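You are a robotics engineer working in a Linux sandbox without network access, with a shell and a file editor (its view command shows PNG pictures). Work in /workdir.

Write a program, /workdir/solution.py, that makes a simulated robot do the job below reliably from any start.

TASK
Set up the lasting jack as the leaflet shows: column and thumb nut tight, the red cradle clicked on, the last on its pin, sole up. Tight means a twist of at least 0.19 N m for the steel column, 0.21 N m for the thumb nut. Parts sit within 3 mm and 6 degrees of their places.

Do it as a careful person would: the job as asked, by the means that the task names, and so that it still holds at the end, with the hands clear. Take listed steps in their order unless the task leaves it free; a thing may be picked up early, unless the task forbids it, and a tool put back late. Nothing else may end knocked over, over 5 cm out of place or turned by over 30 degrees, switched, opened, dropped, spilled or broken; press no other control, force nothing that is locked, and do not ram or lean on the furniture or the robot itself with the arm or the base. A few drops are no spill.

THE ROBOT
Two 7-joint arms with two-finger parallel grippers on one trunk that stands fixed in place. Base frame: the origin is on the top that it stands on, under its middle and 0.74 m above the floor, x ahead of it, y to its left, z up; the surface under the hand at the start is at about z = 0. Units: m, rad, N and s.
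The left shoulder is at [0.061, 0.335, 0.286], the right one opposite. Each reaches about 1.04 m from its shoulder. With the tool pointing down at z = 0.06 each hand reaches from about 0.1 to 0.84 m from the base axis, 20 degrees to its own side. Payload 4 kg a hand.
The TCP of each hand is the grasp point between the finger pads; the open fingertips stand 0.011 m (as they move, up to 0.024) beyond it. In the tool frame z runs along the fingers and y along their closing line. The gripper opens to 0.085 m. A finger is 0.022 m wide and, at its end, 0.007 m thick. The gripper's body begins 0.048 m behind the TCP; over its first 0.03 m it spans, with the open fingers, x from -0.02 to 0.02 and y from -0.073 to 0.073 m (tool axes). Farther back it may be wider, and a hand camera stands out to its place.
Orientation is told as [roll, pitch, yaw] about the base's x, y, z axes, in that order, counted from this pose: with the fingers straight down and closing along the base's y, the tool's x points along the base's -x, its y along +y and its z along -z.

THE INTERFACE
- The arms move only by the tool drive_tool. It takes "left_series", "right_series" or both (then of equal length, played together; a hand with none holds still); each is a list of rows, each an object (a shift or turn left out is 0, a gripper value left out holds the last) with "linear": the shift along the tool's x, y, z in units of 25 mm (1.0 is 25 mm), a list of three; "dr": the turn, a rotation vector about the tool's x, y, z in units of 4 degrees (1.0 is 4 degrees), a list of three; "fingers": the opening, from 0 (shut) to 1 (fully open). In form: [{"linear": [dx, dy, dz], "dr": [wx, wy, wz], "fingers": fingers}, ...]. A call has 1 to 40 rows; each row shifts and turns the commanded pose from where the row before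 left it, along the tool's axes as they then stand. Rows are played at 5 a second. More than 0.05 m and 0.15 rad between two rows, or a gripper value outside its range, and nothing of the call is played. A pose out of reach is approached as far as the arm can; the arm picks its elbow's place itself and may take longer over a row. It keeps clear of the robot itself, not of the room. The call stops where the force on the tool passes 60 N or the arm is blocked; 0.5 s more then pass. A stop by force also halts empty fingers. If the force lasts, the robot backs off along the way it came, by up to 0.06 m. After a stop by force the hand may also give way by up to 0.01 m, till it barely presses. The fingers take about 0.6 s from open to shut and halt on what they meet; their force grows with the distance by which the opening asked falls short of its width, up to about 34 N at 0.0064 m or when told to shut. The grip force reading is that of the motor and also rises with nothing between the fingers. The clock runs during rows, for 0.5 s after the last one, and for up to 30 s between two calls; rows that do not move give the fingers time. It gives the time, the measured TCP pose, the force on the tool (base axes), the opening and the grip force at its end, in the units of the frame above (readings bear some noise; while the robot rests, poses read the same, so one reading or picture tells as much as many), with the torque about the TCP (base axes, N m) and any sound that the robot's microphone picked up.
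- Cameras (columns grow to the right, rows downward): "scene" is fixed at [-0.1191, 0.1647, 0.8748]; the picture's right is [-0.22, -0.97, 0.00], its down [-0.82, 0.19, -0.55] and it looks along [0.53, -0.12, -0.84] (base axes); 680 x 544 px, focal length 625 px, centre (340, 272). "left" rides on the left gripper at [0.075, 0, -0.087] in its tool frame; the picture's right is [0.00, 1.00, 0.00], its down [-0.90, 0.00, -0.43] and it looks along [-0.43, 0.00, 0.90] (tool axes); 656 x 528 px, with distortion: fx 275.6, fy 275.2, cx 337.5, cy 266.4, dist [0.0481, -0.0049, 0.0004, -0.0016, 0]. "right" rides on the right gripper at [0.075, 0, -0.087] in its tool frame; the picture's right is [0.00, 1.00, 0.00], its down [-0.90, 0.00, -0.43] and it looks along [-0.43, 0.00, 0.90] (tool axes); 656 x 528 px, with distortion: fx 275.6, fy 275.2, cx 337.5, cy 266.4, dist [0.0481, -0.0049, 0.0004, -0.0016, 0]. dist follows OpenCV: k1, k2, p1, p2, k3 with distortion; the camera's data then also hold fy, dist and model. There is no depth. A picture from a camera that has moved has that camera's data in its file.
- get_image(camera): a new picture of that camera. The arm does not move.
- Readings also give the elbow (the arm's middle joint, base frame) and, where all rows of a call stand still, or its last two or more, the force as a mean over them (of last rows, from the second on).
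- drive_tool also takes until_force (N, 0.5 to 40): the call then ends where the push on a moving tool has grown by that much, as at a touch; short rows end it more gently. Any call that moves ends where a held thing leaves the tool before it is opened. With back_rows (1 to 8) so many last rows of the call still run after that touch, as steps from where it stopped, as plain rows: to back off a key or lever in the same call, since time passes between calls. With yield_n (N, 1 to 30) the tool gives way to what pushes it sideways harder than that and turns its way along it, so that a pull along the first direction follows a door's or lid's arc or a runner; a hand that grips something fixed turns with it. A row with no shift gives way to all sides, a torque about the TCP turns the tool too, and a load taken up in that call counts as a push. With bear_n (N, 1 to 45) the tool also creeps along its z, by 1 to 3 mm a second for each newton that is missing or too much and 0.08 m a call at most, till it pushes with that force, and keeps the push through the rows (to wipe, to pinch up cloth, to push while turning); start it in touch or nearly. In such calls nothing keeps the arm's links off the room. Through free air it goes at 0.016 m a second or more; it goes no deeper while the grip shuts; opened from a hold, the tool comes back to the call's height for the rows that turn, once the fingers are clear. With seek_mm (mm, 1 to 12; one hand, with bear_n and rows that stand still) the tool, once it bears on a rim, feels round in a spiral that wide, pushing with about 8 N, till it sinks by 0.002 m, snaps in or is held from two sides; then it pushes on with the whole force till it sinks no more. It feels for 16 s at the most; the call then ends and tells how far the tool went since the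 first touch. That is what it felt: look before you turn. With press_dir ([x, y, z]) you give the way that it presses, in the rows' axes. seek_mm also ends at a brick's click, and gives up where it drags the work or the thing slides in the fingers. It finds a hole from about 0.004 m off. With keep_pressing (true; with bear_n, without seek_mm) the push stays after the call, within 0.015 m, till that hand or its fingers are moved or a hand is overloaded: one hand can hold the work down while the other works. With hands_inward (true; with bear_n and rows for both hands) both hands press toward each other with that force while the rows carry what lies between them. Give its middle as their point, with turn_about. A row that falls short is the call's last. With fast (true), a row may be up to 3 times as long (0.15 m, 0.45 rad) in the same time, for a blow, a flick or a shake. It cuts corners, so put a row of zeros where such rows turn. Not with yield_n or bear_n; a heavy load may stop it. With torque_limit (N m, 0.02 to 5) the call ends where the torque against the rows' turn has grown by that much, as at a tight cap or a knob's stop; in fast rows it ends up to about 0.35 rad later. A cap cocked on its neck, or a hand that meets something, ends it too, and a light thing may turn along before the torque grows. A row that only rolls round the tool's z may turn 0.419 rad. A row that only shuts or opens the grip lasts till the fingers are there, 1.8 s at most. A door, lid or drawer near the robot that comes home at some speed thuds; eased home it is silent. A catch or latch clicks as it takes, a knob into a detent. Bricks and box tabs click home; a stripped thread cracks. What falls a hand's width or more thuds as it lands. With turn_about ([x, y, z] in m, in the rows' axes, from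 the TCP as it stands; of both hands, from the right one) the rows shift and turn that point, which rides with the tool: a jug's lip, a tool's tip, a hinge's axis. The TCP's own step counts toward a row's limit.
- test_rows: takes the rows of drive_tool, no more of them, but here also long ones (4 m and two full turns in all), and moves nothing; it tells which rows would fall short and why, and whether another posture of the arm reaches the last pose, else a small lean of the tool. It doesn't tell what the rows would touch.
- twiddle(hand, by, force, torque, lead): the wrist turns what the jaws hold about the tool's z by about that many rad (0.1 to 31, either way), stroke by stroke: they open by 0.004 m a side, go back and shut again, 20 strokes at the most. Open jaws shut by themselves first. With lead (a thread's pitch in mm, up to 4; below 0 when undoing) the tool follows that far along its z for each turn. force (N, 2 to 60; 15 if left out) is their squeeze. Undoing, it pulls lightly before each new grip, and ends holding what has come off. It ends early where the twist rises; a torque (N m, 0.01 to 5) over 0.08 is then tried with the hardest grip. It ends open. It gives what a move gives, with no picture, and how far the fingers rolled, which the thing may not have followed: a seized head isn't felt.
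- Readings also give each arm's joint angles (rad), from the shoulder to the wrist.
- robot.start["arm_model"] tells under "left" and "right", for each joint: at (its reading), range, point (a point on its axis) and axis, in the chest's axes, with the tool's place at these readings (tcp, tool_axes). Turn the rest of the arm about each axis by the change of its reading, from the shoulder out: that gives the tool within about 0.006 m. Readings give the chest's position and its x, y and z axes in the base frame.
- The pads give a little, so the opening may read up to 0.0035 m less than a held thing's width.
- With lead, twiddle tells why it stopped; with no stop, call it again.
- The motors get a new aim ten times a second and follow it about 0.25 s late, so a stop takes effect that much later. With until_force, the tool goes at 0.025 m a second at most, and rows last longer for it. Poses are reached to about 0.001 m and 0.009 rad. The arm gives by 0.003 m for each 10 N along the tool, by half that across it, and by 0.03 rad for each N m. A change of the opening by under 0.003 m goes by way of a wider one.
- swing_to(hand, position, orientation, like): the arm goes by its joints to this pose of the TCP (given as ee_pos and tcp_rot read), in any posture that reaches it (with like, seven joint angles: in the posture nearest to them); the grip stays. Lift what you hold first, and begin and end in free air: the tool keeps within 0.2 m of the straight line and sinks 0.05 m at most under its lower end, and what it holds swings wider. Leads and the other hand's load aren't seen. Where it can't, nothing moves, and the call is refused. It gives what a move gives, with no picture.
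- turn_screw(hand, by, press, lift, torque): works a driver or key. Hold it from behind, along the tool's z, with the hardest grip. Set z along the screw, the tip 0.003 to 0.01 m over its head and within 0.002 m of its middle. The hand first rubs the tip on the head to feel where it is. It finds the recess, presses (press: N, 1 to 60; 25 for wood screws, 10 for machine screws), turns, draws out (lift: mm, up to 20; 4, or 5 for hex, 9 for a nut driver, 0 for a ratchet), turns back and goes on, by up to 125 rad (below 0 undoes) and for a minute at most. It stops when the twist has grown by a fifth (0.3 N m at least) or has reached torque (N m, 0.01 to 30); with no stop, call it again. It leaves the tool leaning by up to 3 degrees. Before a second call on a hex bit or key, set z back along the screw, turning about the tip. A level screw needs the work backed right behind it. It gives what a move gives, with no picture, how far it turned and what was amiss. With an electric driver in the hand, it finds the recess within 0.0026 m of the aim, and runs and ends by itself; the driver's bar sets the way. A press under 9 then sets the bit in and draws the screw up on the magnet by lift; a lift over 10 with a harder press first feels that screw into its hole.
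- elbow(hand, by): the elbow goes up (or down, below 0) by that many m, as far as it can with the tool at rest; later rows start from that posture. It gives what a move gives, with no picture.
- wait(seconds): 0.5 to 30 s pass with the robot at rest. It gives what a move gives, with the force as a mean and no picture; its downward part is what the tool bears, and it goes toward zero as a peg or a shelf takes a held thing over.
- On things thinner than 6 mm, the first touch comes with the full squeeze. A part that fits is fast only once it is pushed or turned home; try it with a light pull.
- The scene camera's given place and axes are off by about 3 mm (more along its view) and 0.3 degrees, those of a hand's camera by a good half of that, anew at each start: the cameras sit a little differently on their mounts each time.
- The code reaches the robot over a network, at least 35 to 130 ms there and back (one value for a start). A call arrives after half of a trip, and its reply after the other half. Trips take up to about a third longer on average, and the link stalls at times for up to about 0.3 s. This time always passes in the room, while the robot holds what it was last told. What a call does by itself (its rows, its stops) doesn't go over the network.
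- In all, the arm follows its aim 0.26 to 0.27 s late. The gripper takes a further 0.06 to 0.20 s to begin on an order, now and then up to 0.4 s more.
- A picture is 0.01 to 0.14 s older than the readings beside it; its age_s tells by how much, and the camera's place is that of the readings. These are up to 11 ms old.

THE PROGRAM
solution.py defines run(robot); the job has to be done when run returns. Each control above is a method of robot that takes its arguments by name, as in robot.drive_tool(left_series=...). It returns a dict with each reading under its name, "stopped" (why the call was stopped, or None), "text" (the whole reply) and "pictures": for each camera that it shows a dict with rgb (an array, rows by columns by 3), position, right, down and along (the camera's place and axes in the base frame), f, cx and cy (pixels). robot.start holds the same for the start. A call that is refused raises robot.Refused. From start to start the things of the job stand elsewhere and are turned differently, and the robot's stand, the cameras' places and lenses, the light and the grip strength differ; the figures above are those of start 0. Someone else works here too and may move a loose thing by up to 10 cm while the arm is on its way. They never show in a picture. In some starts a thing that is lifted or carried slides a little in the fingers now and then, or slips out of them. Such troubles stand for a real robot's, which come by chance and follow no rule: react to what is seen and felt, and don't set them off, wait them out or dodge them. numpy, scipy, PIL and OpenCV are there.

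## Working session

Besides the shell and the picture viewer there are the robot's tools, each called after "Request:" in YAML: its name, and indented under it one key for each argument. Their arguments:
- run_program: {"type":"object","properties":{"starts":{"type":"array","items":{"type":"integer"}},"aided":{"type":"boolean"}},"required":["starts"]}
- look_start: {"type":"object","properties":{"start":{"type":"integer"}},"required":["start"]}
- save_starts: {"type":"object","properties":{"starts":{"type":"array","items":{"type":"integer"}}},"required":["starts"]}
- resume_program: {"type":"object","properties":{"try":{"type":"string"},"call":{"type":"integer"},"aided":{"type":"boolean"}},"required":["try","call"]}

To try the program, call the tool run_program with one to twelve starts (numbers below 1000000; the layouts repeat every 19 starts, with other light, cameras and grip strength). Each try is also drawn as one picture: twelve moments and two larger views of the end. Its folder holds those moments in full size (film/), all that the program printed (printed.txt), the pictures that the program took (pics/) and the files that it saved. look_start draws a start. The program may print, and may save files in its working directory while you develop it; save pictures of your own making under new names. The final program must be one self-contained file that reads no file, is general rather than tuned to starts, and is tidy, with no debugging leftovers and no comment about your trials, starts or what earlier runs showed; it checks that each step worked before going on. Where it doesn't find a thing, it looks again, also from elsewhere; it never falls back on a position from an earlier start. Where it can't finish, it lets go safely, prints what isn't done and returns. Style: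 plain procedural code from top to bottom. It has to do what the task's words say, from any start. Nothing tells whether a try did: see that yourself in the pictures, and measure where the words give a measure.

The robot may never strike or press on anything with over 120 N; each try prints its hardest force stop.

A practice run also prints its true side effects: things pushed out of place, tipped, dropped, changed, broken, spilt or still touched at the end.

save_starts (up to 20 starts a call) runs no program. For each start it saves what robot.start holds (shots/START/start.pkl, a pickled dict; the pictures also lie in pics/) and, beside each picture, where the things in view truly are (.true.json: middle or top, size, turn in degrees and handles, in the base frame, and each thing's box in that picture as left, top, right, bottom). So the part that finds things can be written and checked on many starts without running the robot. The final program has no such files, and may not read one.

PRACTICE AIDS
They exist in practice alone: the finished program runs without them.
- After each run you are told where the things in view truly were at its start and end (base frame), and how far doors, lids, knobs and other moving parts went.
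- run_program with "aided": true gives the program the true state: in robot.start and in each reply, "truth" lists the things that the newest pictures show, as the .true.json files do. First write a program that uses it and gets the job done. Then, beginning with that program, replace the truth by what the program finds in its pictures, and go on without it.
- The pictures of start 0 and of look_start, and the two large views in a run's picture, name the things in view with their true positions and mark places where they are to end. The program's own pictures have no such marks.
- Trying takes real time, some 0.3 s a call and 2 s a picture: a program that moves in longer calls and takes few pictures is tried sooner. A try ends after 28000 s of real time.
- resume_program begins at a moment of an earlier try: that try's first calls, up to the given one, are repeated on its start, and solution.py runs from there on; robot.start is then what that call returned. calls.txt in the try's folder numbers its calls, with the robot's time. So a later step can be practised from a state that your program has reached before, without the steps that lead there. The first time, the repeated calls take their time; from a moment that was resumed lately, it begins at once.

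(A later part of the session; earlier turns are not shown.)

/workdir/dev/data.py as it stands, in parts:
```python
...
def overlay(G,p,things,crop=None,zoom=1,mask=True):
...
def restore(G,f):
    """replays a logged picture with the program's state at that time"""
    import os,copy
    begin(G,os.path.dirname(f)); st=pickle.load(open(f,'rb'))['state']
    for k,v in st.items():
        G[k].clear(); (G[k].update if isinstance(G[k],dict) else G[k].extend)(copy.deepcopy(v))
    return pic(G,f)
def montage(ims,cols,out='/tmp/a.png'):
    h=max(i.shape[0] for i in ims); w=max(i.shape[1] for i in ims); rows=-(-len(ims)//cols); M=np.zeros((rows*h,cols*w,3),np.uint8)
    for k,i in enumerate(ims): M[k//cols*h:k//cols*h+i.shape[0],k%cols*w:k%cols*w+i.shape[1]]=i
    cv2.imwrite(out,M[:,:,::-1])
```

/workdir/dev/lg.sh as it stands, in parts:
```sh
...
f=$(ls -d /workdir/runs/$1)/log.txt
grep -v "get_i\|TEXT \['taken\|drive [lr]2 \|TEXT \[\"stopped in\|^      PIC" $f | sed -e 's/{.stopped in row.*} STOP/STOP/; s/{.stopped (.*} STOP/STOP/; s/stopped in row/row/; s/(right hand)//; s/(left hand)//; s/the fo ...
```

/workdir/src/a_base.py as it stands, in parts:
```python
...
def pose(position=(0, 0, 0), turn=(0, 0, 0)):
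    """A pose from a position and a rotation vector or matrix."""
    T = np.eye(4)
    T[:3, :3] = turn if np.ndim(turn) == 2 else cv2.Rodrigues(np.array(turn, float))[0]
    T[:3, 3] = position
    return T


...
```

```bash
cd /workdir; sed -n 730,1100p runs/030_start50/log.txt | grep -v "get_i\|TEXT \['taken\|drive [lr]2 \|TEXT \[\"stopped in\|PIC\|on_its_way\|free_hands" | sed -e 's/{.stopped in row/ROW/; s/the force on the tool changed by as much.*/FORCE/; s/, /,/g; s/T\[[^]]*\]//'| cut -c1-170 | grep -v "until_force': 6" | head -120
```

```text
!! fit TROUBLE the nut did not come free
   #420 842.4 drive l3 p[289.2 9.4 162.7] r[0.2 -0.3 59.2] F[0.7,-0.1,-0.7]  w46.3 g0   
   #421 844.1 drive l5 p[289.0 9.5 199.5] r[0.2 -0.3 59.2] F[-0.2,-0.5,-0.9]  w46.3 g0   
> fit =========== nut 
< plan_for nut nut [] left w32 tilt 1 q [ 0.95   0.383  0.001  1.887  0.007  0.879 -0.154] cpu 2.4
> pick_up left nut [290.8 9.8 46.5] tilt 0.5 yaw 29.2 
   #422 848.1 drive l3 p[289.0 9.5 199.4] r[0.2 -0.3 59.2] F[-0.9,0.1,-0.7]  w85.3 g0   
   #423 852.7 swing l p[290.9 8.6 164.6] r[-0.4 -0.4 134.2] F[-0.3,-0.8,0.8]  w85.3 g0   
  fit nut 0.39 moved [-1.0 27.6 -0.0] 0.0  | err [-5.1 -15.8 20.5] true tilt 180 yaw 66.0
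< lose nut cpu 0.0
!! pick_up TROUBLE the nut did not lie as expected
!! fit TROUBLE the nut did not lie as expected
   #426 855.5 drive l3 p[291.0 8.7 164.6] r[-0.4 -0.4 134.2] F[0.3,0.3,-0.1]  w85.3 g0   
   #427 857.1 drive l5 p[290.3 7.3 200.3] r[-0.4 -0.4 134.2] F[-0.4,0.9,-0.6]  w85.3 g0   
> fit =========== nut 
> search nut 
   #428 858.7 swing l p[283.0 23.7 226.9] r[-0.1 0.0 120.0] F[0.8,-0.2,-0.9]  w85.3 g0   
< find nut [304.1 330.0 7.2] tilt 46.7 yaw -26.6 0.41 | err [3.1 279.7 -21.6] true tilt 180 yaw 66.0 cpu 2.1
   #431 864.6 swing l p[388.1 103.1 294.2] r[18.7 -17.8 177.0] F[-0.5,0.0,0.0]  w85.3 g0   
< find nut [301.4 417.7 15.6] tilt 90.0 yaw 98.4 0.43 | err [-2.5 363.4 -19.4] true tilt 180 yaw 66.0 cpu 3.6
   #434 872.1 swing l p[274.9 416.3 222.7] r[0.0 0.2 -179.9] F[0.1,-1.0,0.2]  w85.3 g0   
< find nut [269.7 316.3 15.6] tilt 90.0 yaw 37.3 0.30 | err [-30.8 270.5 -19.4] true tilt 180 yaw 66.0 cpu 4.6
   #437 880.5 swing l p[392.7 339.2 287.7] r[-7.1 17.0 178.7] F[0.7,-1.3,-0.1]  w85.3 g0   
   #438 883.0 swing l p[446.9 166.8 386.0] r[5.4 36.2 -178.3] F[0.7,0.6,-0.2]  w85.3 g0   
   #441 886.6 swing l p[364.7 107.9 383.4] r[4.9 8.7 -179.7] F[-0.1,0.7,-0.7]  w85.3 g0   
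   #444 889.5 swing l p[192.0 106.0 421.4] r[6.3 -5.5 179.8] F[-0.7,0.5,1.4]  w85.3 g0   
   #447 894.8 swing l p[237.2 230.1 392.7] r[-15.6 24.1 -122.9] F[-0.2,-0.7,0.7]  w85.3 g0   
< find nut [269.7 316.3 15.6] tilt 90.0 yaw 37.3 0.30 | err [-30.8 270.5 -19.4] true tilt 180 yaw 66.0 cpu 5.7
   #450 908.4 swing l p[467.1 328.2 701.4] r[0.4 59.7 -179.6] F[-0.1,-1.0,1.0]  w85.3 g0   
   #451 910.8 swing r p[499.1 -219.3 385.4] r[-5.2 36.4 178.3] F[0.3,0.1,0.1]  w85.3 g0   
   #454 914.7 swing r p[417.1 -160.9 383.2] r[-4.7 8.7 179.6] F[-0.2,0.5,-0.3]  w85.3 g0   
   #457 917.7 swing r p[244.5 -159.4 421.5] r[-6.5 -5.5 -179.6] F[-0.4,-0.6,0.6]  w85.3 g0   
   #460 923.1 swing r p[290.0 -282.9 393.0] r[15.7 24.0 122.8] F[0.1,0.3,-0.3]  w85.3 g0   
< find nut [269.7 316.3 15.6] tilt 90.0 yaw 37.3 0.30 | err [-30.8 270.5 -19.4] true tilt 180 yaw 66.0 cpu 9.0
  fit nut 0.36 moved [-0.3 -0.2 -0.0] 0.5  | err [-31.1 270.3 -19.4] true tilt 180 yaw 66.0
  fit nut 0.35 moved [-0.1 -0.0 -0.6] 2.3  | err [-31.2 270.3 -20.0] true tilt 180 yaw 66.0
< examine nut [269.5 316.2 15.6] tilt 90.0 yaw 37.8 0.36 | err [-31.1 270.3 -19.4] true tilt 180 yaw 66.0 cpu 0.8
< find nut [294.8 355.2 15.6] tilt 90.0 yaw 72.0 0.20 | err [-8.8 305.0 -19.4] true tilt 180 yaw 66.0 cpu 8.7
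   #463 949.2 swing r p[467.1 -328.4 701.7] r[0.3 59.5 -179.8] F[-0.5,0.7,0.7]  w85.3 g0   
   #464 951.3 swing l p[586.4 413.9 597.1] r[-7.9 39.2 177.2] F[0.4,0.3,-0.2]  w85.3 g0   
   #465 953.1 swing l p[649.1 526.7 446.4] r[-6.8 18.9 178.8] F[-0.1,-0.3,-0.7]  w85.3 g0   
   #466 955.0 swing l p[638.2 635.4 266.3] r[0.0 0.3 -180.0] F[0.2,-0.9,0.0]  w85.3 g0   
< look_at_unseen 1 cpu 0.5
< find nut [294.8 355.2 15.6] tilt 90.0 yaw 72.0 0.20 | err [-8.8 305.0 -19.4] true tilt 180 yaw 66.0 cpu 8.7
   #469 967.2 swing l p[648.2 527.6 445.9] r[-6.2 18.9 179.4] F[-0.3,-0.5,-0.3]  w85.3 g0   
   #470 969.1 swing l p[585.7 415.5 596.4] r[-7.3 39.2 177.6] F[0.5,-0.7,-0.2]  w85.3 g0   
   #471 970.9 swing l p[466.9 328.4 702.2] r[0.3 59.6 -179.7] F[-0.4,0.5,-0.8]  w85.3 g0   
   #472 974.0 swing r p[376.7 -656.1 505.6] r[-16.9 26.2 102.2] F[0.5,0.2,0.0]  w85.3 g0   
   #473 976.7 swing r p[54.4 -753.2 337.5] r[-2.9 0.7 32.3] F[0.0,-0.2,0.3]  w85.3 g0   
   #474 979.3 swing r p[-185.4 -570.6 221.9] r[24.9 -1.0 -42.9] F[0.2,-0.1,0.1]  w85.3 g0   
   #475 981.9 swing r p[-187.6 -330.1 166.3] r[47.7 23.2 -109.9] F[0.0,0.6,0.4]  w85.3 g0   
< look_at_unseen 1 cpu 0.7
< find nut [294.8 355.2 15.6] tilt 90.0 yaw 72.0 0.20 | err [-8.8 305.0 -19.4] true tilt 180 yaw 66.0 cpu 8.7
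   #478 995.6 swing r p[-129.7 -330.2 239.5] r[22.8 12.5 -117.4] F[0.2,-0.1,0.9]  w85.3 g0   
< look_at_unseen 1 cpu 1.4
< find nut [294.8 355.2 15.6] tilt 90.0 yaw 72.0 0.20 | err [-8.8 305.0 -19.4] true tilt 180 yaw 66.0 cpu 8.4
   #481 1008.4 swing r p[-114.0 -605.0 308.2] r[0.8 -2.0 -17.9] F[-0.1,0.7,-0.2]  w85.3 g0   
   #482 1011.2 swing r p[250.6 -700.6 473.0] r[-20.8 20.1 77.1] F[0.7,0.3,-0.6]  w85.3 g0   
   #483 1013.9 swing r p[466.6 -328.2 702.1] r[0.3 59.6 -179.9] F[-0.1,0.2,0.5]  w85.3 g0   
   #484 1018.1 swing l p[338.9 93.1 525.8] r[17.6 29.0 172.7] F[-0.3,0.6,-0.3]  w85.3 g0   
   #485 1020.7 swing l p[102.8 67.6 394.9] r[6.5 3.3 156.3] F[0.4,0.3,-0.3]  w85.3 g0   
   #486 1023.1 swing l p[-12.6 217.7 326.4] r[-18.7 -3.6 144.9] F[0.0,0.1,0.3]  w85.3 g0   
   #487 1025.2 swing l p[-69.8 230.1 239.7] r[-25.0 6.7 148.4] F[-0.1,0.0,0.1]  w85.3 g0   
< look_at_unseen 1 cpu 2.2
< find nut [294.8 355.2 15.6] tilt 90.0 yaw 72.0 0.20 | err [-8.8 305.0 -19.4] true tilt 180 yaw 66.0 cpu 8.4
   #490 1040.1 swing l p[-6.9 93.4 391.5] r[5.1 2.0 162.2] F[0.4,-0.4,-0.7]  w85.3 g0   
   #491 1043.0 swing l p[273.7 45.3 522.1] r[22.6 23.9 175.4] F[-0.4,0.5,0.1]  w85.3 g0   
   #492 1046.1 swing l p[467.0 328.3 701.6] r[0.4 59.6 -179.8] F[-0.7,-0.2,-0.2]  w85.3 g0   
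   #493 1049.0 swing r p[351.3 -604.7 489.1] r[17.9 26.0 173.9] F[-0.7,0.4,0.3]  w85.3 g0   
   #494 1051.7 swing r p[80.8 -637.5 325.4] r[2.1 2.3 160.1] F[-0.3,0.1,-0.3]  w85.3 g0   
   #495 1054.7 swing r p[-39.6 -460.4 240.0] r[-24.8 6.7 148.6] F[0.1,0.3,0.0]  w85.3 g0   
< look_at_unseen 1 cpu 2.8
< find nut [294.8 355.2 15.6] tilt 90.0 yaw 72.0 0.20 | err [-8.8 305.0 -19.4] true tilt 180 yaw 66.0 cpu 8.6
   #498 1071.3 swing r p[54.8 -501.0 231.9] r[-18.0 3.8 -161.3] F[-0.6,-0.2,0.5]  w85.3 g0   
   #499 1073.8 swing r p[165.8 -478.7 227.2] r[-12.0 -0.8 -110.9] F[0.8,-0.7,-0.9]  w85.3 g0   
   #500 1076.5 swing r p[249.0 -384.2 225.9] r[-7.3 -6.2 -61.0] F[-0.1,0.5,-0.2]  w85.3 g0   
   #501 1079.2 swing r p[253.8 -243.5 228.3] r[-3.3 -12.2 -11.0] F[0.0,-0.2,0.0]  w85.3 g0   
   #502 1081.8 swing r p[154.0 -122.3 234.6] r[-1.1 -18.6 39.4] F[-0.4,0.1,-0.2]  w85.3 g0   
   #503 1084.4 swing r p[-15.6 -100.7 243.5] r[-0.1 -25.8 90.1] F[-0.5,-0.1,-0.8]  w85.3 g0   
< look_at_unseen 1 cpu 3.8
< find nut [293.5 43.5 33.2] tilt 46.7 yaw -145.8 0.51 | err [2.0 -3.9 4.4] true tilt 180 yaw 66.0 cpu 10.5
  fit nut 0.53 moved [-1.7 -0.9 -0.0] 6.8  | err [0.4 -4.9 4.4] true tilt 180 yaw 66.0
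   #506 1098.9 swing r p[13.2 -69.4 314.1] r[19.0 -22.2 50.7] F[-1.1,0.3,-0.3]  w85.3 g0   
   #507 1105.1 swing r p[117.1 -4.3 290.2] r[-15.7 1.5 -110.6] F[-0.1,0.4,0.4]  w85.3 g0   
   #508 1111.4 swing r p[363.0 17.4 288.0] r[41.8 -33.9 76.7] F[0.4,0.1,-0.1]  w85.3 g0   
   #509 1113.0 swing r p[362.8 17.4 127.6] r[41.9 -33.7 76.7] F[0.2,-0.5,0.1]  w85.3 g0   
   #512 1116.5 swing r p[349.5 17.3 127.5] r[58.6 -9.3 26.1] F[0.4,-0.3,-0.1]  w85.3 g0   
   #513 1118.7 swing r p[326.3 -47.9 93.9] r[47.5 23.0 -19.8] F[0.2,0.5,-0.1]  w85.3 g0   
< which_way_round nut [297.3 62.7 45.6] tilt 133.3 yaw -143.8 0.46 | err [0.4 3.4 4.4] true tilt 180 yaw 66.0 cpu 2.2
  fit nut 0.64 moved [-1.9 -2.1 -0.2] 6.1  | err [-1.7 1.3 4.2] true tilt 180 yaw 66.0
< examine nut [297.3 62.7 45.6] tilt 133.3 yaw -143.8 0.50 | err [0.4 3.4 4.4] true tilt 180 yaw 66.0 cpu 3.0
< find nut [279.0 40.9 41.6] tilt 90.0 yaw -52.2 0.40 | err [-8.9 -6.6 6.6] true tilt 180 yaw 66.0 cpu 10.4
  fit nut 0.47 moved [4.2 0.9 -0.0] 4.6  | err [-4.8 -5.6 6.6] true tilt 180 yaw 66.0
   #516 1139.7 swing r p[304.0 -2.5 113.6] r[-33.3 -35.7 165.4] F[0.0,-0.1,0.1]  w85.3 g0   
   #517 1146.9 swing r p[353.7 -0.8 124.7] r[7.3 24.9 -28.4] F[0.5,0.3,-0.4]  w85.3 g0   
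   #520 1155.3 swing r p[356.2 6.3 116.4] r[-33.4 -19.9 -158.8] F[0.3,-1.0,0.4]  w85.3 g0   
   #521 1162.4 swing r p[372.5 16.2 116.8] r[50.6 -11.7 54.4] F[0.1,0.2,0.1]  w85.3 g0   
< which_way_round nut [296.6 57.3 41.6] tilt 90.0 yaw -55.4 0.46 | err [-5.8 -0.8 6.6] true tilt 180 yaw 66.0 cpu 1.4
  fit nut 0.57 moved [4.5 1.3 -9.8] 11.3  | err [-1.5 0.7 -3.4] true tilt 180 yaw 66.0
< examine nut [300.1 59.7 30.2] tilt 81.3 yaw -41.7 0.57 | err [-1.5 0.7 -3.4] true tilt 180 yaw 66.0 cpu 3.1
< search nut[300.1 59.7 30.2] tilt 81.3 yaw -41.7 | err [-1.5 0.7 -3.4] true tilt 180 yaw 66.0 cpu 119.6
< lose nut cpu 0.0
!! plan_for TROUBLE no hand can take the nut as it lies
!! fit TROUBLE no hand can take the nut as it lies
   #524 1194.7 drive r3 p[372.5 16.2 116.9] r[50.6 -11.8 54.5] F[-0.2,0.4,-0.3]  w85.3 g0   
   #525 1196.9 drive r8 p[371.9 16.9 198.9] r[50.6 -11.8 54.5] F[-0.2,0.6,-0.2]  w85.3 g0   
> fit =========== nut 
> search nut 
   #526 1199.2 swing r p[320.7 34.4 179.4] r[24.3 3.4 61.5] F[0.4,0.5,0.0]  w85.3 g0   
   #527 1201.4 swing r p[300.3 66.9 227.2] r[0.0 0.2 60.2] F[0.7,0.1,-0.1]  w85.3 g0   
< find nut [275.5 362.7 15.6] tilt 90.0 yaw -167.4 0.38 | err [-17.5 301.0 -19.4] true tilt 180 yaw 66.0 cpu 1.9
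   #530 1207.0 swing r p[354.0 85.6 251.5] r[12.1 3.4 90.8] F[-0.5,0.4,0.9]  w85.3 g0   
   #531 1209.5 swing r p[426.7 49.6 294.3] r[22.5 -12.7 117.4] F[0.1,0.2,-0.2]  w85.3 g0   
< find nut [212.8 258.7 15.6] tilt 90.0 yaw 38.7 0.27 | err [-87.8 212.7 -19.4] true tilt 180 yaw 66.0 cpu 3.3
   #534 1217.6 swing r p[536.6 -124.8 495.0] r[-20.6 6.1 147.9] F[0.1,0.1,0.7]  w85.3 g0   
   #535 1220.9 swing r p[467.1 -328.7 701.8] r[-0.1 59.6 179.9] F[-0.5,-0.1,-0.2]  w85.3 g0   
   #536 1224.1 swing l p[446.5 166.6 385.5] r[5.5 36.6 -178.0] F[0.2,-0.6,0.2]  w85.3 g0   
   #539 1227.7 swing l p[364.0 107.8 383.4] r[4.8 8.9 -179.5] F[0.8,-0.3,-0.4]  w85.3 g0   
   #542 1230.6 swing l p[191.6 106.4 421.8] r[6.4 -5.5 179.7] F[0.7,0.0,-0.3]  w85.3 g0   
   #545 1235.8 swing l p[237.2 229.4 392.9] r[-15.8 24.1 -122.9] F[0.3,0.0,0.8]  w85.3 g0   
```

```bash
cd /workdir; grep -n "PIC" runs/030_start50/log.txt | awk -F: '$1>725 && $1<790'; sed -n 700,730p runs/030_start50/log.txt | grep -v "get_i\|TEXT \['taken\|drive [lr]2 \|TEXT \[\"stopped in\|on_its_way\|free_hands" | sed -e 's/{.stopped in row/ROW/; s/the force on the tool changed by as much.*/FORCE/; s/, /,/g'| cut -c1-170; cat dev/data.py dev/state.py
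```

```text
743:      PIC v049
758:      PIC v050
765:      PIC v051
772:      PIC v052
780:      PIC v053
785:      PIC v054
!! fit TROUBLE the nut did not come free
   #402 811.4 drive l3 p[291.0 9.7 163.6] r[0.5 -0.4 44.1] F[0.3,-0.7,0.3] T[-0.01,0.03,-0.01] w46.2 g0   
   #403 813.0 drive l5 p[290.1 9.6 199.2] r[0.5 -0.4 44.1] F[0.4,0.3,-0.7] T[-0.03,0.0,0.03] w46.2 g0   
> fit =========== nut 
< plan_for nut nut [] left w32 tilt 1 q [0.951 0.384 0.001 1.893 0.009 0.875 1.155] cpu 2.4
> pick_up left nut [289.6 11.6 44.5] tilt 0.7 yaw 29.1 
   #404 817.0 drive l3 p[290.1 9.6 199.1] r[0.5 -0.4 44.1] F[0.9,0.2,-0.1] T[-0.02,-0.01,-0.01] w85.6 g0   
   #405 818.6 swing l p[289.6 9.6 162.2] r[0.3 -0.4 58.8] F[0.8,1.0,0.3] T[0.02,0.03,0.02] w85.6 g0   
      PIC v048
  fit nut 0.62 moved [0.1 -0.2 -0.0] 0.0  | err [-0.4 -0.7 2.5] true tilt 0 yaw -120.0
   #408 821.6 drive l3 p[289.7 9.7 162.5] r[0.3 -0.4 59.3] F[0.0,-0.5,0.8] T[-0.01,0.02,0.01] w46.2 g0   
   #409 825.1 drive l6 p[290.0 12.1 108.2] r[0.3 -0.9 58.8] F[0.9,0.2,0.2] T[-0.01,0.0,0.0] w46.2 g0 {'until_force': 6}  
   #410 826.5 drive l4 p[289.9 10.6 107.1] r[0.8 -0.5 59.3] F[0.0,-0.7,0.2] T[-0.02,-0.03,-0.01] w46.2 g0 {'until_force': 6}  
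   #411 827.9 drive l4 p[289.1 10.3 108.0] r[0.3 -0.4 58.8] F[-0.1,-0.4,-0.5] T[0.01,-0.03,0.01] w46.2 g0 {'until_force': 6}  
   #412 830.6 drive l5 p[289.5 12.0 70.6] r[0.4 -0.7 59.1] F[0.4,0.4,-0.5] T[-0.01,-0.01,0.01] w46.2 g0 {'until_force': 6}  
   #413 832.0 drive l4 p[290.1 11.0 73.4] r[0.4 -0.7 59.1] F[0.4,-0.4,0.2] T[-0.03,-0.02,0.01] w46.2 g0 {'until_force': 6}  
   #414 833.4 drive l4 p[289.3 10.3 72.3] r[0.4 -0.7 59.1] F[0.0,0.5,0.6] T[0.01,-0.01,-0.01] w46.2 g0 {'until_force': 6}  
   #415 834.8 drive l4 p[290.2 11.0 72.6] r[0.4 -0.7 59.1] F[0.0,0.3,0.4] T[0.02,0.03,-0.02] w46.2 g0 {'until_force': 6}  
   #416 836.4 drive l3 p[290.1 11.9 72.5] r[0.5 -0.4 59.1] F[-1.9,2.3,-0.1] T[0.03,-0.03,0.02] w32.2 g27   
< close_on nut w 32.2 [289.6 11.4 44.5] tilt 0.7 yaw 29.1 | err [-0.4 -0.7 2.5] true tilt 0 yaw -121.0 cpu 0.0
   #417 837.6 drive l5 p[291.3 10.3 74.5] r[0.2 -0.3 59.2] F[0.6,-0.2,1.6] T[0.03,0.01,0.02] w32.2 g27 {'until_force': 14} ROW 1 (left hand)': "FORCE
   #418 839.0 drive l3 p[290.6 10.9 72.6] r[0.2 -0.3 59.2] F[0.3,0.5,-0.2] T[-0.01,0.0,-0.02] w46.3 g0   
   #419 841.2 drive l8 p[289.2 9.3 162.8] r[0.2 -0.3 59.2] F[1.1,0.3,-0.1] T[0.03,-0.01,-0.02] w46.3 g0   
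!! pick_up TROUBLE the nut did not come free
!! fit TROUBLE the nut did not come free
import pickle,glob,json,re,sys,time
import numpy as np,cv2
RUNS={int(re.search(r'start(\d+)',d).group(1)):d for d in glob.glob('/workdir/runs/01[12]_start*')}
NAMES={'brass pin':'pin','toe slide':'slide','black spacer':'spacer','green last':'last','steel column':'column','thumb nut':'nut','toe cradle':'cradle','pin holder':'holder','leaflet':'leaflet'}
def raw(f):
    p=pickle.load(open(f,'rb')); p['rgb']=cv2.imdecode(p['rgb'],1); return p
def truths(s,G):
    T={}
    L=[t for f in glob.glob(f'/workdir/shots/{s}/pics/*.true.json') for t in json.load(open(f))['things']]
    if s in RUNS:
        for f in sorted(glob.glob(RUNS[s]+'/v*.pkl')):
            t=pickle.load(open(f,'rb'))['truth']; L+=t['things'] if isinstance(t,dict) else t
    for t in L:
        n=NAMES[t['name']]; T[n]=G['pose']((*t['centre'][:2],0),(0,0,np.radians(t['yaw']+(90 if n=='last' else 0))))
    T['plate']=T['holder']@G['spin'](np.radians(85))@G['pose']((-0.09,-0.23,0),(0,0,-np.pi/2))
    return T
class Replay:
    class Refused(Exception): pass
    def drive_tool(s,**k): return {'stopped':None}
    def get_image(s,camera): return {**s.p['read'],'pictures':{camera:s.p}}
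def source(files='a_base b_arm c_see'):
    return ''.join(open(f'/workdir/src/{f}.py').read() for f in files.split())
def pic(G,f):
    r=G['LINK']['robot']=Replay(); r.p=raw(f); p=G['take_picture'](r.p['cam']); p['raw']=r.p['rgb']; p['truth']=r.p.get('truth'); p['file']=f; return p
def begin(G,d):
    for k in ('READ','MOUNT','ROOM','WHERE','HELD'): G[k].clear()
    st=pickle.load(open(d+'/start.pkl','rb')); G['READ'].update(st); G['learn_arms'](st); G['ROOM']['planes']=np.array([[0,0,1.,0]])
def overlay(G,p,things,crop=None,zoom=1,mask=True):
    im=p['raw'].copy()
    if mask: im[p['hidden']>0]=(im[p['hidden']>0]*0.6+(0,0,70)).astype(np.uint8)
    A=[G['outline'](G['MODEL'][n],p,G['inverse'](G['camera_pose'](p))@T)[1] for n,T in things]
    lo=np.zeros(2,int)
    if crop:
        u=A[0]; c=np.clip((u.min(0)+u.max(0))/2,0,(656,528)); h=max(np.ptp(u,axis=0).max()/2+15,30); h=min(h,260); lo=np.maximum(c-h,0).astype(int); hi=(lo+2*h).astype(int); zoom=crop/(2*h)
        im=im[lo[1]:hi[1],lo[0]:hi[0]]
    if zoom!=1: im=cv2.resize(im,None,fx=zoom,fy=zoom,interpolation=cv2.INTER_CUBIC)
    for k,u in enumerate(A):
        for q in (u-lo+0.5)*zoom-0.5: cv2.circle(im,tuple(int(round(v)) for v in np.clip(q,-1e4,1e4)),0 if zoom<2 else 1,(255,0,255) if k==0 or not crop else (0,255,255),-1)
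    return im
def err(G,T,U):
    d=(T[:3,3]-U[:3,3])*1000; return '%5.1f %5.1f %5.1f %6.1f'%(*d,np.degrees(G['turn_between'](U,T)[2]))
ALL='a_base b_arm c_see d_look e_plan f_job'
def restore(G,f):
    """replays a logged picture with the program's state at that time"""
    import os,copy
    begin(G,os.path.dirname(f)); st=pickle.load(open(f,'rb'))['state']
    for k,v in st.items():
        G[k].clear(); (G[k].update if isinstance(G[k],dict) else G[k].extend)(copy.deepcopy(v))
    return pic(G,f)
def montage(ims,cols,out='/tmp/a.png'):
    h=max(i.shape[0] for i in ims); w=max(i.shape[1] for i in ims); rows=-(-len(ims)//cols); M=np.zeros((rows*h,cols*w,3),np.uint8)
    for k,i in enumerate(ims): M[k//cols*h:k//cols*h+i.shape[0],k%cols*w:k%cols*w+i.shape[1]]=i
    cv2.imwrite(out,M[:,:,::-1])
import sys,os; os.environ['OMP_NUM_THREADS']=os.environ['OPENBLAS_NUM_THREADS']='1'; sys.path.insert(0,'/workdir/dev')
from data import *
exec(source(ALL)); G=globals()
np.set_printoptions(precision=3,suppress=True,linewidth=200)
def lastpic(d): return sorted(glob.glob(f'/workdir/runs/{d}/v*.pkl'))[-1]
def why(name,T,levels=None):
    from collections import Counter
    own = as_balls(apply(T, MODEL[name]["cloud"])); balls = {hand: obstacles(hand, (name,), parked_arm(OTHER[hand])) for hand in HANDS}
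    for tilts in levels or TILTS:
        c=Counter(); best=-1
        for g in grips(name,T,tilts):
            goal=T@g['grasp']; room=box_gap(goal,spread_hand(g),balls['left']); best=max(best,room)
            if room<=0.0015: c['room']+=1; continue
            if box_gap(goal, pack(hand_boxes(g["width"] + 0.004)), own)<=0: c['own']+=1; continue
            for h in HANDS:
                if not list(islice(postures(h,goal),1)): c[h+' ik']+=1
                elif reach_in(h,goal,g,balls[h]) is None: c[h+' in']+=1
                elif reach_in(h,goal,g,balls[h],[raised(goal,0.04)]) is None: c[h+' lift']+=1
                else: c[h+' OK']+=1
        print(tilts,dict(c),round(best,4))
```

```bash
cd /workdir; cat > /tmp/t.py <<'E'
exec(open('/workdir/dev/state.py').read())
ims=[]
for k in (48,49,50,51):
    p=restore(G,f'/workdir/runs/030_start50/v{k:03d}.pkl'); ims.append(p['raw'])
montage(ims,2)
E
python3 /tmp/t.py
```

```text
(no output)
```

View /tmp/a.png

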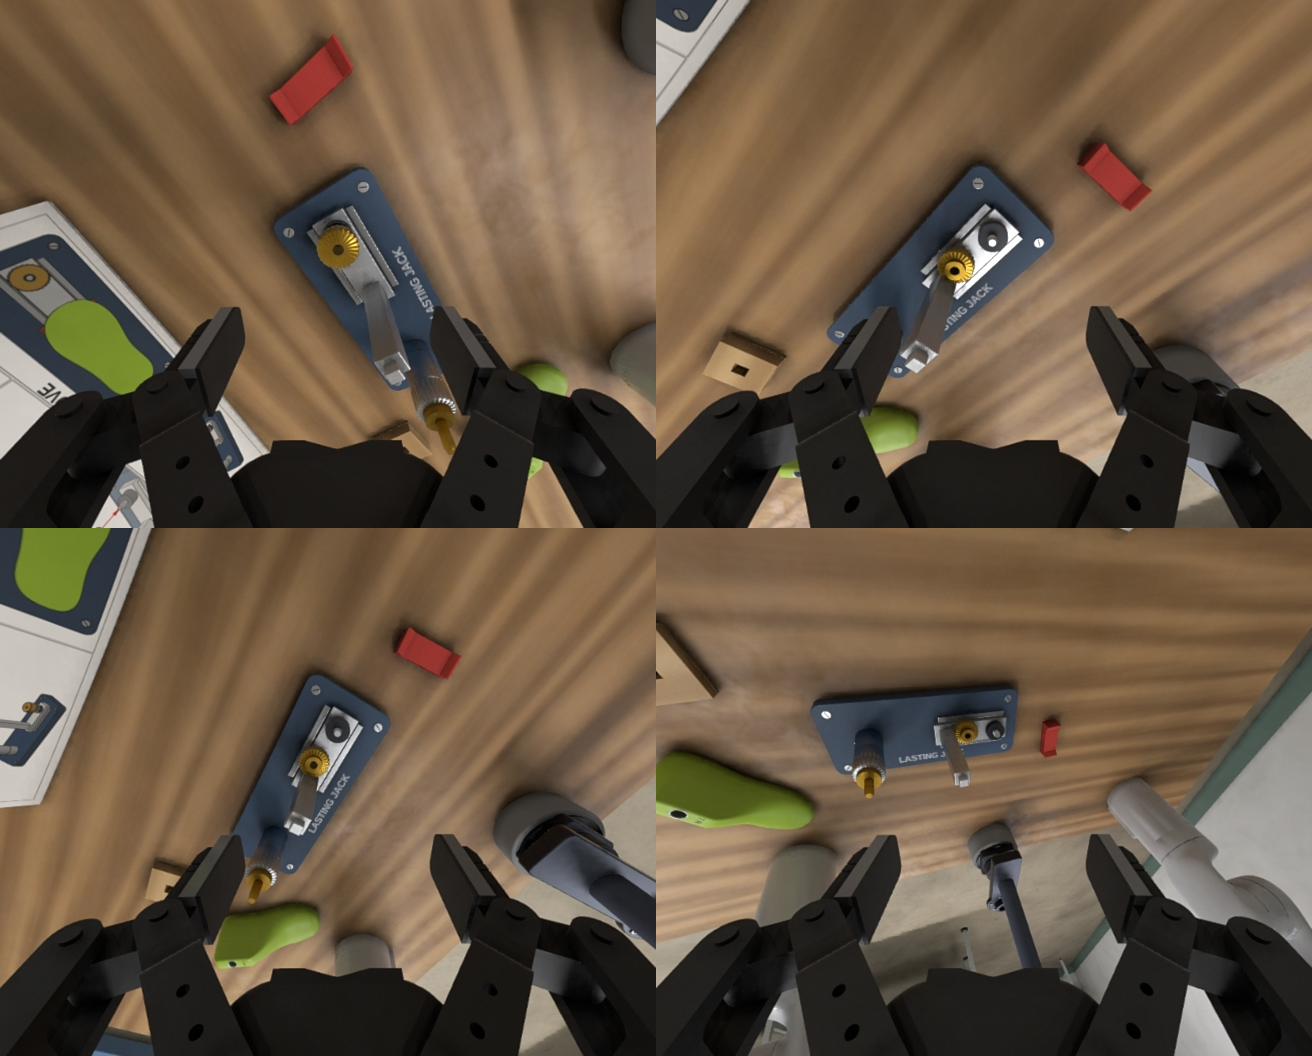

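```bash
cd /workdir; grep -n "TROUBLE\|^< search\|^< plan_for\|close_on\|^> put_down\|^> pass" runs/030_start50/log.txt | tail -22 | cut -c1-220; n=$(grep -n "TROUBLE the nut slipped" runs/030_start50/log.txt | tail -2 | head -1 | cut -d: -f1); sed -n "$((n-30)),$((n))p" runs/030_start50/log.txt | grep -v "get_i\|TEXT \['taken\|drive [lr]2 \|TEXT \[\"stopped in\|on_its_way\|free_hands" | sed -e 's/{.stopped in row/ROW/; s/the force on the tool changed by as much.*/FORCE/; s/, /,/g'| cut -c1-170
```

```text
736:< plan_for nut nut [] left w32 tilt 1 q [ 0.95   0.383  0.001  1.887  0.007  0.879 -0.154] cpu 2.4
746:!! pick_up TROUBLE the nut did not lie as expected
747:!! fit TROUBLE the nut did not lie as expected
935:< search nut[300.1 59.7 30.2] tilt 81.3 yaw -41.7 | err [-1.5 0.7 -3.4] true tilt 180 yaw 66.0 cpu 119.6
937:!! plan_for TROUBLE no hand can take the nut as it lies
938:!! fit TROUBLE no hand can take the nut as it lies
1104:< search nut[295.4 53.8 44.0] tilt 180.0 yaw -0.0 | err [0.4 0.8 0.0] true tilt 180 yaw 66.0 cpu 65.6
1105:< plan_for nut nut ['takes'] left w32 tilt 11 q [ 1.029  0.465  0.002  1.868  0.175  0.955 -2.449] cpu 6.1
1124:< close_on nut w 31.5 [295.4 53.6 44.0] tilt 180.0 yaw -0.0 | err [0.4 0.6 0.0] true tilt 180 yaw 66.0 cpu 0.0
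1127:> pass_over left 
1131:!! travel TROUBLE the nut slipped out of the fingers
1132:!! pass_over TROUBLE the nut slipped out of the fingers
1133:!! fit TROUBLE the nut slipped out of the fingers
1237:< search nut[44.8 15.6 18.0] tilt 180.0 yaw -0.0 | err [-0.2 0.6 0.0] true tilt 180 yaw 150.0 cpu 41.3
1239:!! plan_for TROUBLE no hand can take the nut as it lies
1240:!! fit TROUBLE no hand can take the nut as it lies
1293:< search nut[44.9 15.4 18.0] tilt 180.0 yaw -0.0 | err [-0.1 0.4 0.0] true tilt 180 yaw 150.0 cpu 10.8
1295:!! plan_for TROUBLE no hand can take the nut as it lies
1296:!! fit TROUBLE no hand can take the nut as it lies
1340:< search nut[49.6 13.3 19.7] tilt 178.2 yaw -0.0 | err [4.3 -1.9 1.7] true tilt 180 yaw 150.0 cpu 8.6
1342:!! plan_for TROUBLE no hand can take the nut as it lies
1343:!! fit TROUBLE no hand can take the nut as it lies
  fit nut 0.64 moved [-0.2 -0.3 0.0] 1.7  | err [0.2 0.5 0.0] true tilt 180 yaw 66.0
< examine nut [295.4 53.8 44.0] tilt 180.0 yaw -0.0 0.66 | err [0.4 0.8 0.0] true tilt 180 yaw 66.0 cpu 2.5
< search nut[295.4 53.8 44.0] tilt 180.0 yaw -0.0 | err [0.4 0.8 0.0] true tilt 180 yaw 66.0 cpu 65.6
< plan_for nut nut ['takes'] left w32 tilt 11 q [ 1.029  0.465  0.002  1.868  0.175  0.955 -2.449] cpu 6.1
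> pick_up left nut [295.4 53.8 44.0] tilt 180.0 yaw -0.0 
   #619 1446.0 swing l p[295.4 -10.0 190.6] r[0.2 -51.5 89.7] F[0.1,0.0,-0.5] T[0.01,0.01,0.01] w85.3 g0   
   #620 1450.8 swing l p[300.8 11.9 182.3] r[-30.7 -4.2 172.1] F[-0.2,-0.1,0.3] T[0.02,0.0,0.04] w85.3 g0   
   #621 1455.7 swing l p[289.8 32.8 181.2] r[-0.3 11.3 -105.1] F[-0.5,-0.1,0.3] T[-0.01,-0.02,-0.02] w85.3 g0   
   #622 1456.8 swing l p[290.3 32.3 141.5] r[0.0 11.3 -105.0] F[1.1,0.4,-0.6] T[0.01,-0.01,-0.03] w85.3 g0   
      PIC v089
  fit nut 0.43 moved [0.0 -0.2 -0.0] 0.0  | err [0.4 0.6 0.0] true tilt 180 yaw 66.0
   #625 1459.8 drive l3 p[290.0 32.2 141.3] r[0.0 11.3 -105.0] F[-0.3,-0.2,-1.2] T[-0.01,0.01,0.01] w45.7 g0   
   #626 1463.2 drive l6 p[292.0 43.4 87.8] r[0.0 11.6 -104.9] F[-0.1,0.3,0.0] T[0.02,0.0,-0.03] w45.7 g0 {'until_force': 6}  
   #627 1465.8 drive l5 p[293.6 49.1 52.8] r[0.0 11.6 -104.9] F[0.0,-0.4,0.2] T[0.01,0.0,0.03] w45.7 g0 {'until_force': 6}  
   #628 1467.2 drive l4 p[295.0 48.9 52.7] r[0.0 11.6 -104.9] F[0.4,0.4,0.0] T[0.0,0.0,-0.02] w46.5 g0 {'until_force': 6}  
   #629 1468.6 drive l4 p[294.1 49.8 54.0] r[-0.2 11.2 -105.5] F[0.4,0.1,-0.5] T[0.0,0.0,0.04] w46.5 g0 {'until_force': 6}  
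   #630 1470.0 drive l4 p[293.5 49.2 53.7] r[0.5 11.4 -104.9] F[0.0,-0.7,0.2] T[0.0,0.0,-0.01] w46.5 g0 {'until_force': 6}  
   #631 1471.4 drive l4 p[294.4 50.0 52.6] r[-0.2 11.2 -105.0] F[0.7,0.1,1.6] T[0.02,-0.02,0.01] w46.5 g0 {'until_force': 6}  
   #632 1473.1 drive l3 p[294.4 50.0 52.6] r[-0.3 11.2 -105.0] F[0.4,-1.0,-0.3] T[0.01,0.01,-0.04] w31.5 g27   
< close_on nut w 31.5 [295.4 53.6 44.0] tilt 180.0 yaw -0.0 | err [0.4 0.6 0.0] true tilt 180 yaw 66.0 cpu 0.0
   #633 1480.0 drive l10 p[295.2 49.0 191.6] r[-0.2 11.2 -105.0] F[0.1,-0.2,-0.3] T[-0.01,-0.02,0.01] w31.5 g27 {'until_force': 14}  
< pick_up nut missing [] cpu 0.6
> pass_over left 
   #634 1482.1 swing l p[294.9 49.2 271.7] r[-0.2 11.1 -105.0] F[0.2,-0.4,-1.0] T[0.01,0.05,0.02] w31.5 g27   
   #635 1488.1 swing l p[186.7 78.8 207.3] r[17.4 -23.8 -164.9] F[0.3,0.0,-0.7] T[0.03,0.03,-0.02] w0.0 g21  {'heard': 'thud','stopped (left hand)': 'the held thing left 
      TEXT ['heard: thud','stopped (left hand): the held thing left the tool; the commanded pose is now the measured one']
!! travel TROUBLE the nut slipped out of the fingers
!! pass_over TROUBLE the nut slipped out of the fingers
```

```bash
cd /workdir; grep -n "PIC" runs/030_start50/log.txt | awk -F: '$1>1190 && $1<1340' | tr -d ' \n'; cat > /tmp/t.py <<'E'
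exec(open('/workdir/dev/state.py').read())
ims=[]
fs=sorted(glob.glob('/workdir/runs/030_start50/v*.pkl'))
for f in fs[-14:-2:2]:
    p=restore(G,f); ims.append(overlay(G,p,[('nut',pose((0.045,0.015,0.018),(np.pi,0,0)))]))
montage(ims,3)
E
python3 /tmp/t.py
```

```text
1195:PICv0981200:PICv0991205:PICv1001213:PICv1011220:PICv1021229:PICv1031233:PICv1041252:PICv1051261:PICv1061270:PICv1071276:PICv1081285:PICv1091289:PICv1101307:PICv1111315:PICv1121323:PICv1131332:PICv1141336:PICv115
```

View /tmp/a.png

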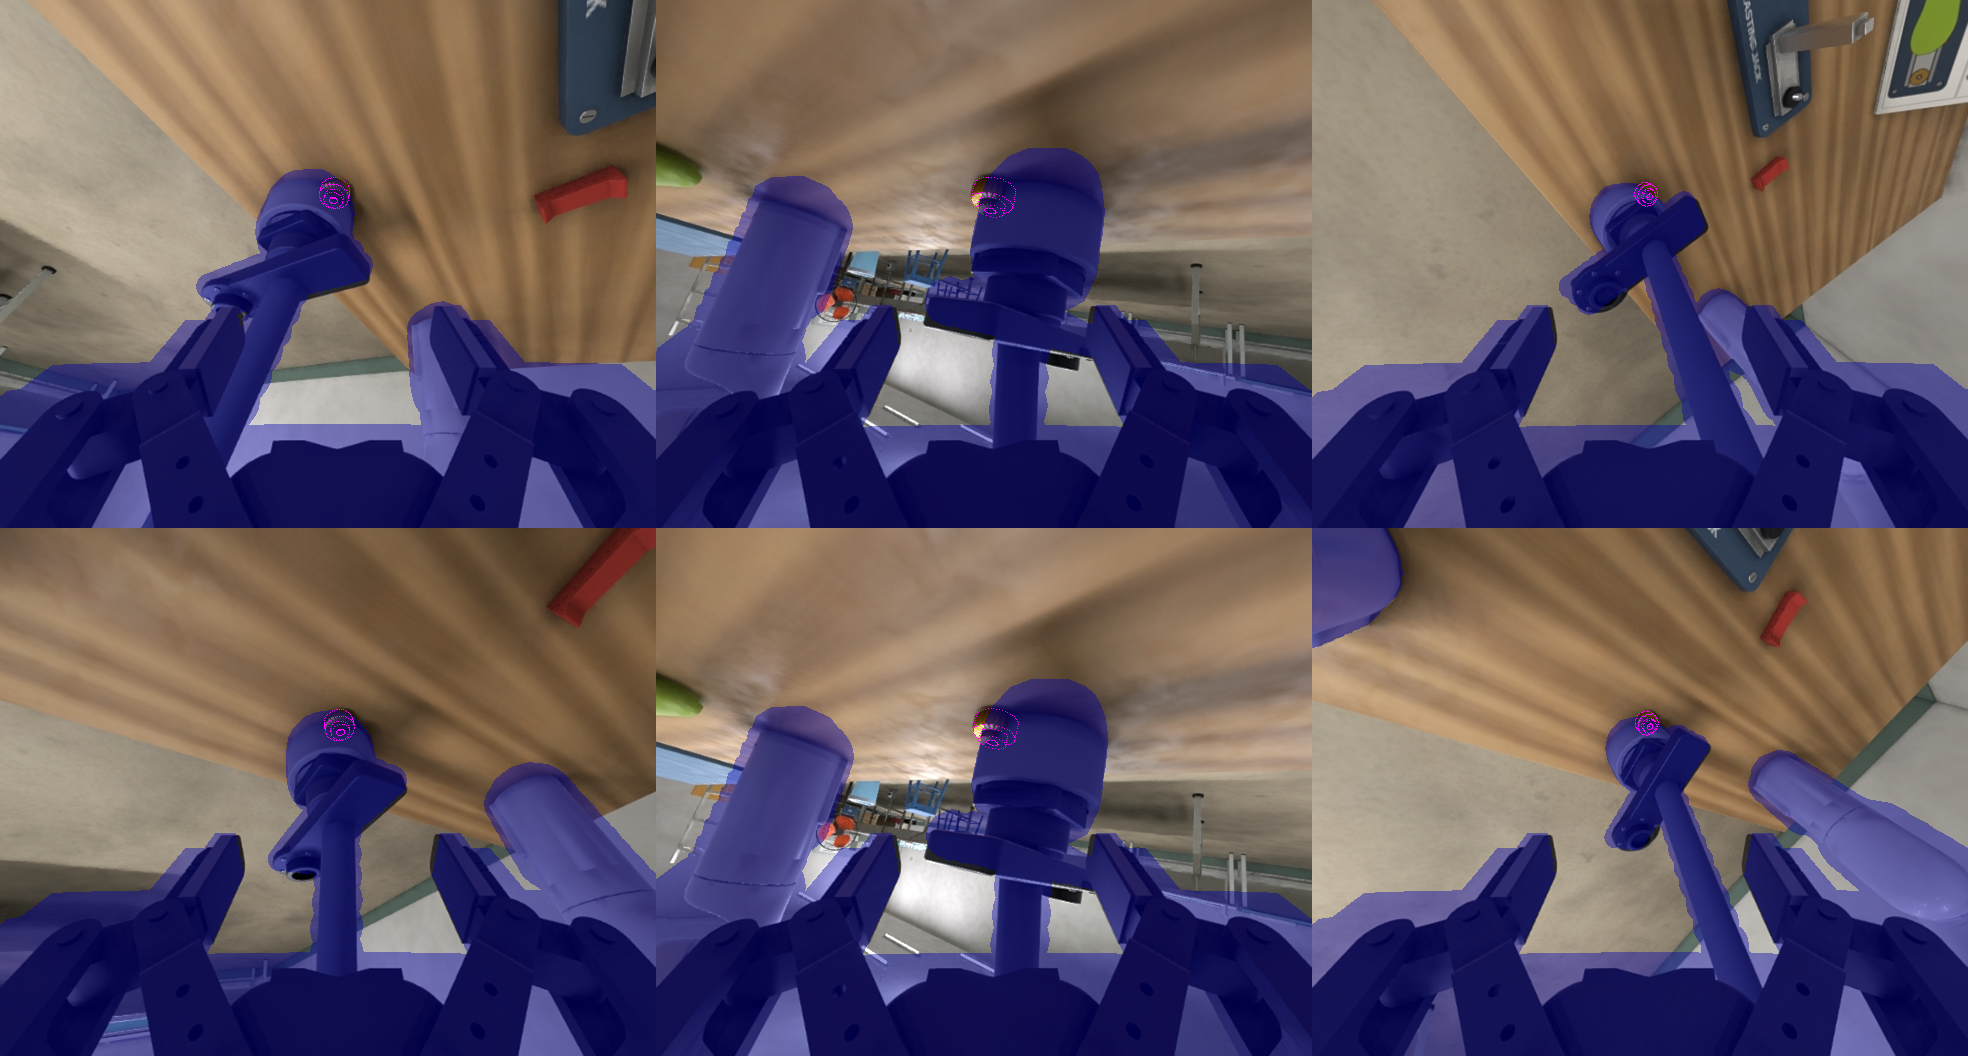

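```bash
cd /workdir; f() { grep -v "get_i\|TEXT \['taken\|drive [lr]2 \|TEXT \[\"stopped in\|free_hands\|PIC" | sed -e 's/{.stopped in row/ROW/; s/the force on the tool changed by as much.*/FORCE/; s/, /,/g'| cut -c1-190; }; for r in 030_start46 030_start42; do echo == $r; n=$(grep -n "did not come free" runs/$r/log.txt | head -1 | cut -d: -f1); sed -n "$((n-28)),$((n))p" runs/$r/log.txt | f; done; grep -n "TROUBLE" runs/030_start42/log.txt | grep fit
```

```text
== 030_start46
   #393 876.9 drive r4 p[375.2 -179.0 62.0] r[0.1 -0.1 164.9] F[0.0,0.0,-0.3] T[0.0,0.03,0.01] w45.9 g0 {'until_force': 6}  
   #394 879.4 drive r5 p[374.9 -178.8 28.6] r[0.1 -0.1 164.9] F[0.1,0.0,0.0] T[0.0,-0.01,0.02] w45.9 g0 {'until_force': 6}  
   #395 880.8 drive r3 p[375.0 -178.7 28.6] r[0.1 0.0 164.9] F[-0.1,0.2,1.0] T[0.02,-0.03,-0.01] w30.5 g34   
< close_on nut w 30.5 [374.6 -178.9 -0.0] tilt 0.0 yaw 0.0 | err [0.6 -0.9 -0.0] true tilt 0 yaw -120.0 cpu 0.0
   #396 883.6 drive r5 p[375.6 -178.5 70.1] r[0.1 -0.1 164.9] F[0.6,1.1,-0.1] T[-0.02,0.03,0.01] w30.5 g34 {'until_force': 14}  
< pick_up nut missing [] cpu 0.4
   #397 890.7 swing r p[289.7 12.8 113.4] r[0.1 -0.1 -45.1] F[-0.4,1.1,-0.9] T[0.02,0.05,-0.02] w30.5 g34   
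> insert right [290.0 12.2 35.0] tilt 0.0 yaw 150.0 
> check_grasp right nut {'doubt': False}
  fit nut 0.63 moved [0.4 -0.2 -4.1] 3.4  | err [0.4 0.2 -0.4] true tilt 0 yaw 30.0
< look_at_load 0 cpu 0.3
  fit nut 0.63 moved [0.4 -0.2 -4.1] 3.4  | err [0.4 0.2 -0.4] true tilt 0 yaw 30.0
< check_grasp part moved in tool axes [0.0 0.0 0.0] [0.0 0.0 0.0] | err [0.1 0.3 3.7] true tilt 0 yaw 30.0 -> [290.1 12.3 84.7] tilt 0.1 yaw 149.9 cpu 0.6
   #400 895.0 drive r5 p[286.6 12.8 78.2] r[0.1 -0.1 -45.1] F[-1.4,-1.0,-0.5] T[-0.03,0.0,0.03] w30.5 g34 {'until_force': 6}  
   #401 896.4 drive r4 p[290.5 12.7 77.8] r[-0.3 0.3 -44.6] F[-0.2,-0.3,-1.9] T[-0.02,0.0,0.0] w30.5 g34 {'until_force': 6}  
   #402 897.8 drive r4 p[291.1 12.7 78.3] r[0.1 -0.1 -45.1] F[-0.1,0.8,-1.6] T[0.0,-0.01,0.04] w30.5 g34 {'until_force': 6}  
   #403 899.2 drive r4 p[289.7 12.9 77.4] r[0.1 -0.1 -45.1] F[0.2,0.0,-0.6] T[-0.02,0.0,-0.04] w30.5 g34 {'until_force': 6}  
   #404 900.6 drive r4 p[290.5 11.7 77.1] r[0.1 -0.1 -45.1] F[0.2,0.8,-0.5] T[0.0,-0.01,-0.01] w30.5 g34 {'until_force': 6}  
   #405 901.7 drive r7 p[289.8 12.3 74.6] r[-0.3 0.2 -45.1] F[-3.6,1.1,0.3] T[0.0,-0.08,0.02] w30.5 g33 {'until_force': 4} ROW 3 (right hand)': "FORCE
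   #406 902.9 drive r5 p[289.8 12.3 74.2] r[-0.4 0.3 -45.1] F[1.2,1.6,-1.7] T[-0.06,0.08,-0.02] w30.5 g34 {'until_force': 14} ROW 2 (right hand)': "FORCE
   #407 904.3 drive r3 p[290.2 12.6 74.9] r[-0.4 0.3 -45.1] F[-0.2,-0.1,0.1] T[-0.01,0.02,-0.02] w46.4 g0   
   #408 906.5 drive r8 p[290.9 11.0 162.8] r[-0.2 0.3 -45.1] F[0.7,-0.2,0.1] T[-0.02,-0.01,0.02] w46.4 g0   
!! insert TROUBLE the nut did not come free
== 030_start42
  fit column 0.68 moved [-0.3 0.4 0.0] 0.0  | err [-0.9 0.1 -0.5] true tilt 0 yaw 78.0
   #62 162.4 drive r3 p[263.5 199.7 159.5] r[0.0 0.2 -0.2] F[0.2,0.6,0.5] T[0.01,0.04,-0.01] w47.0 g0   
   #63 165.8 drive r6 p[261.7 201.2 104.8] r[0.0 0.0 0.0] F[0.3,-0.5,-0.3] T[-0.06,0.02,0.02] w47.0 g0 {'until_force': 6}  
   #64 167.2 drive r4 p[263.7 199.9 104.7] r[0.0 0.0 0.0] F[0.2,-0.5,-0.1] T[0.01,0.02,-0.01] w47.0 g0 {'until_force': 6}  
   #65 169.8 drive r5 p[264.2 199.8 69.1] r[0.0 0.0 0.0] F[-0.6,0.1,-0.4] T[-0.05,0.01,0.01] w47.0 g0 {'until_force': 6}  
   #66 171.1 drive r4 p[263.5 199.5 70.3] r[0.0 0.0 0.0] F[0.7,0.4,-0.1] T[0.01,0.01,0.02] w47.0 g0 {'until_force': 6}  
   #67 172.5 drive r4 p[262.6 200.0 70.3] r[0.0 0.0 0.0] F[-0.2,0.4,-0.5] T[-0.02,-0.01,0.0] w47.0 g0 {'until_force': 6}  
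   #68 174.1 drive r3 p[262.6 199.8 70.3] r[0.0 0.0 0.0] F[-0.5,0.0,-0.1] T[-0.06,-0.07,-0.01] w31.8 g33   
< close_on column w 31.8 [263.1 200.1 -0.0] tilt 0.0 yaw 0.0 | err [-0.9 0.1 -0.5] true tilt 0 yaw 78.0 cpu 0.0
   #69 176.9 drive r6 p[262.1 201.2 111.1] r[0.0 0.0 0.0] F[-0.2,0.7,-3.7] T[-0.02,-0.01,0.0] w31.8 g34 {'until_force': 14}  
< pick_up column missing [] cpu 0.4
   #70 178.6 swing r p[238.7 124.7 138.3] r[0.0 0.0 0.0] F[-0.4,0.1,-4.0] T[0.03,0.0,0.03] w31.8 g33   
> insert right [239.7 124.8 16.0] tilt 0.0 yaw 0.0 
> check_grasp right column {'doubt': False}
  fit column 0.64 moved [0.7 0.2 -0.3] 0.1  | err [-0.1 0.1 -0.2] true tilt 0 yaw 78.0
< check_grasp part moved in tool axes [0.0 0.0 0.0] [0.0 0.0 0.0] | err [-0.8 -0.1 0.1] true tilt 0 yaw 78.0 -> [239.2 124.9 67.6] tilt 0.0 yaw -0.0 cpu 0.3
   #73 182.0 drive r5 p[239.0 125.0 109.7] r[0.1 0.0 0.0] F[0.7,-0.4,-0.6] T[0.02,-0.02,0.0] w32.5 g34 {'until_force': 6} ROW 3 (right hand)': "FORCE
   #74 183.3 drive r4 p[238.8 124.9 110.8] r[-0.1 0.0 -0.2] F[-0.5,-0.2,1.4] T[-0.04,0.01,-0.11] w31.8 g34 {'until_force': 14} ROW 2 (right hand)': "FORCE
   #75 184.7 drive r3 p[238.9 125.0 110.3] r[-0.1 0.0 -0.2] F[0.8,0.6,0.1] T[0.0,0.01,-0.02] w47.7 g0   
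   #76 186.9 drive r8 p[239.6 123.7 200.0] r[-0.1 0.0 -0.2] F[0.2,0.2,-0.2] T[0.03,-0.04,0.0] w47.7 g0   
!! insert TROUBLE the column did not come free
135:!! fit TROUBLE the column did not come free
151:!! fit TROUBLE the column did not lie as expected
389:!! fit TROUBLE the spacer slipped out of the fingers
```

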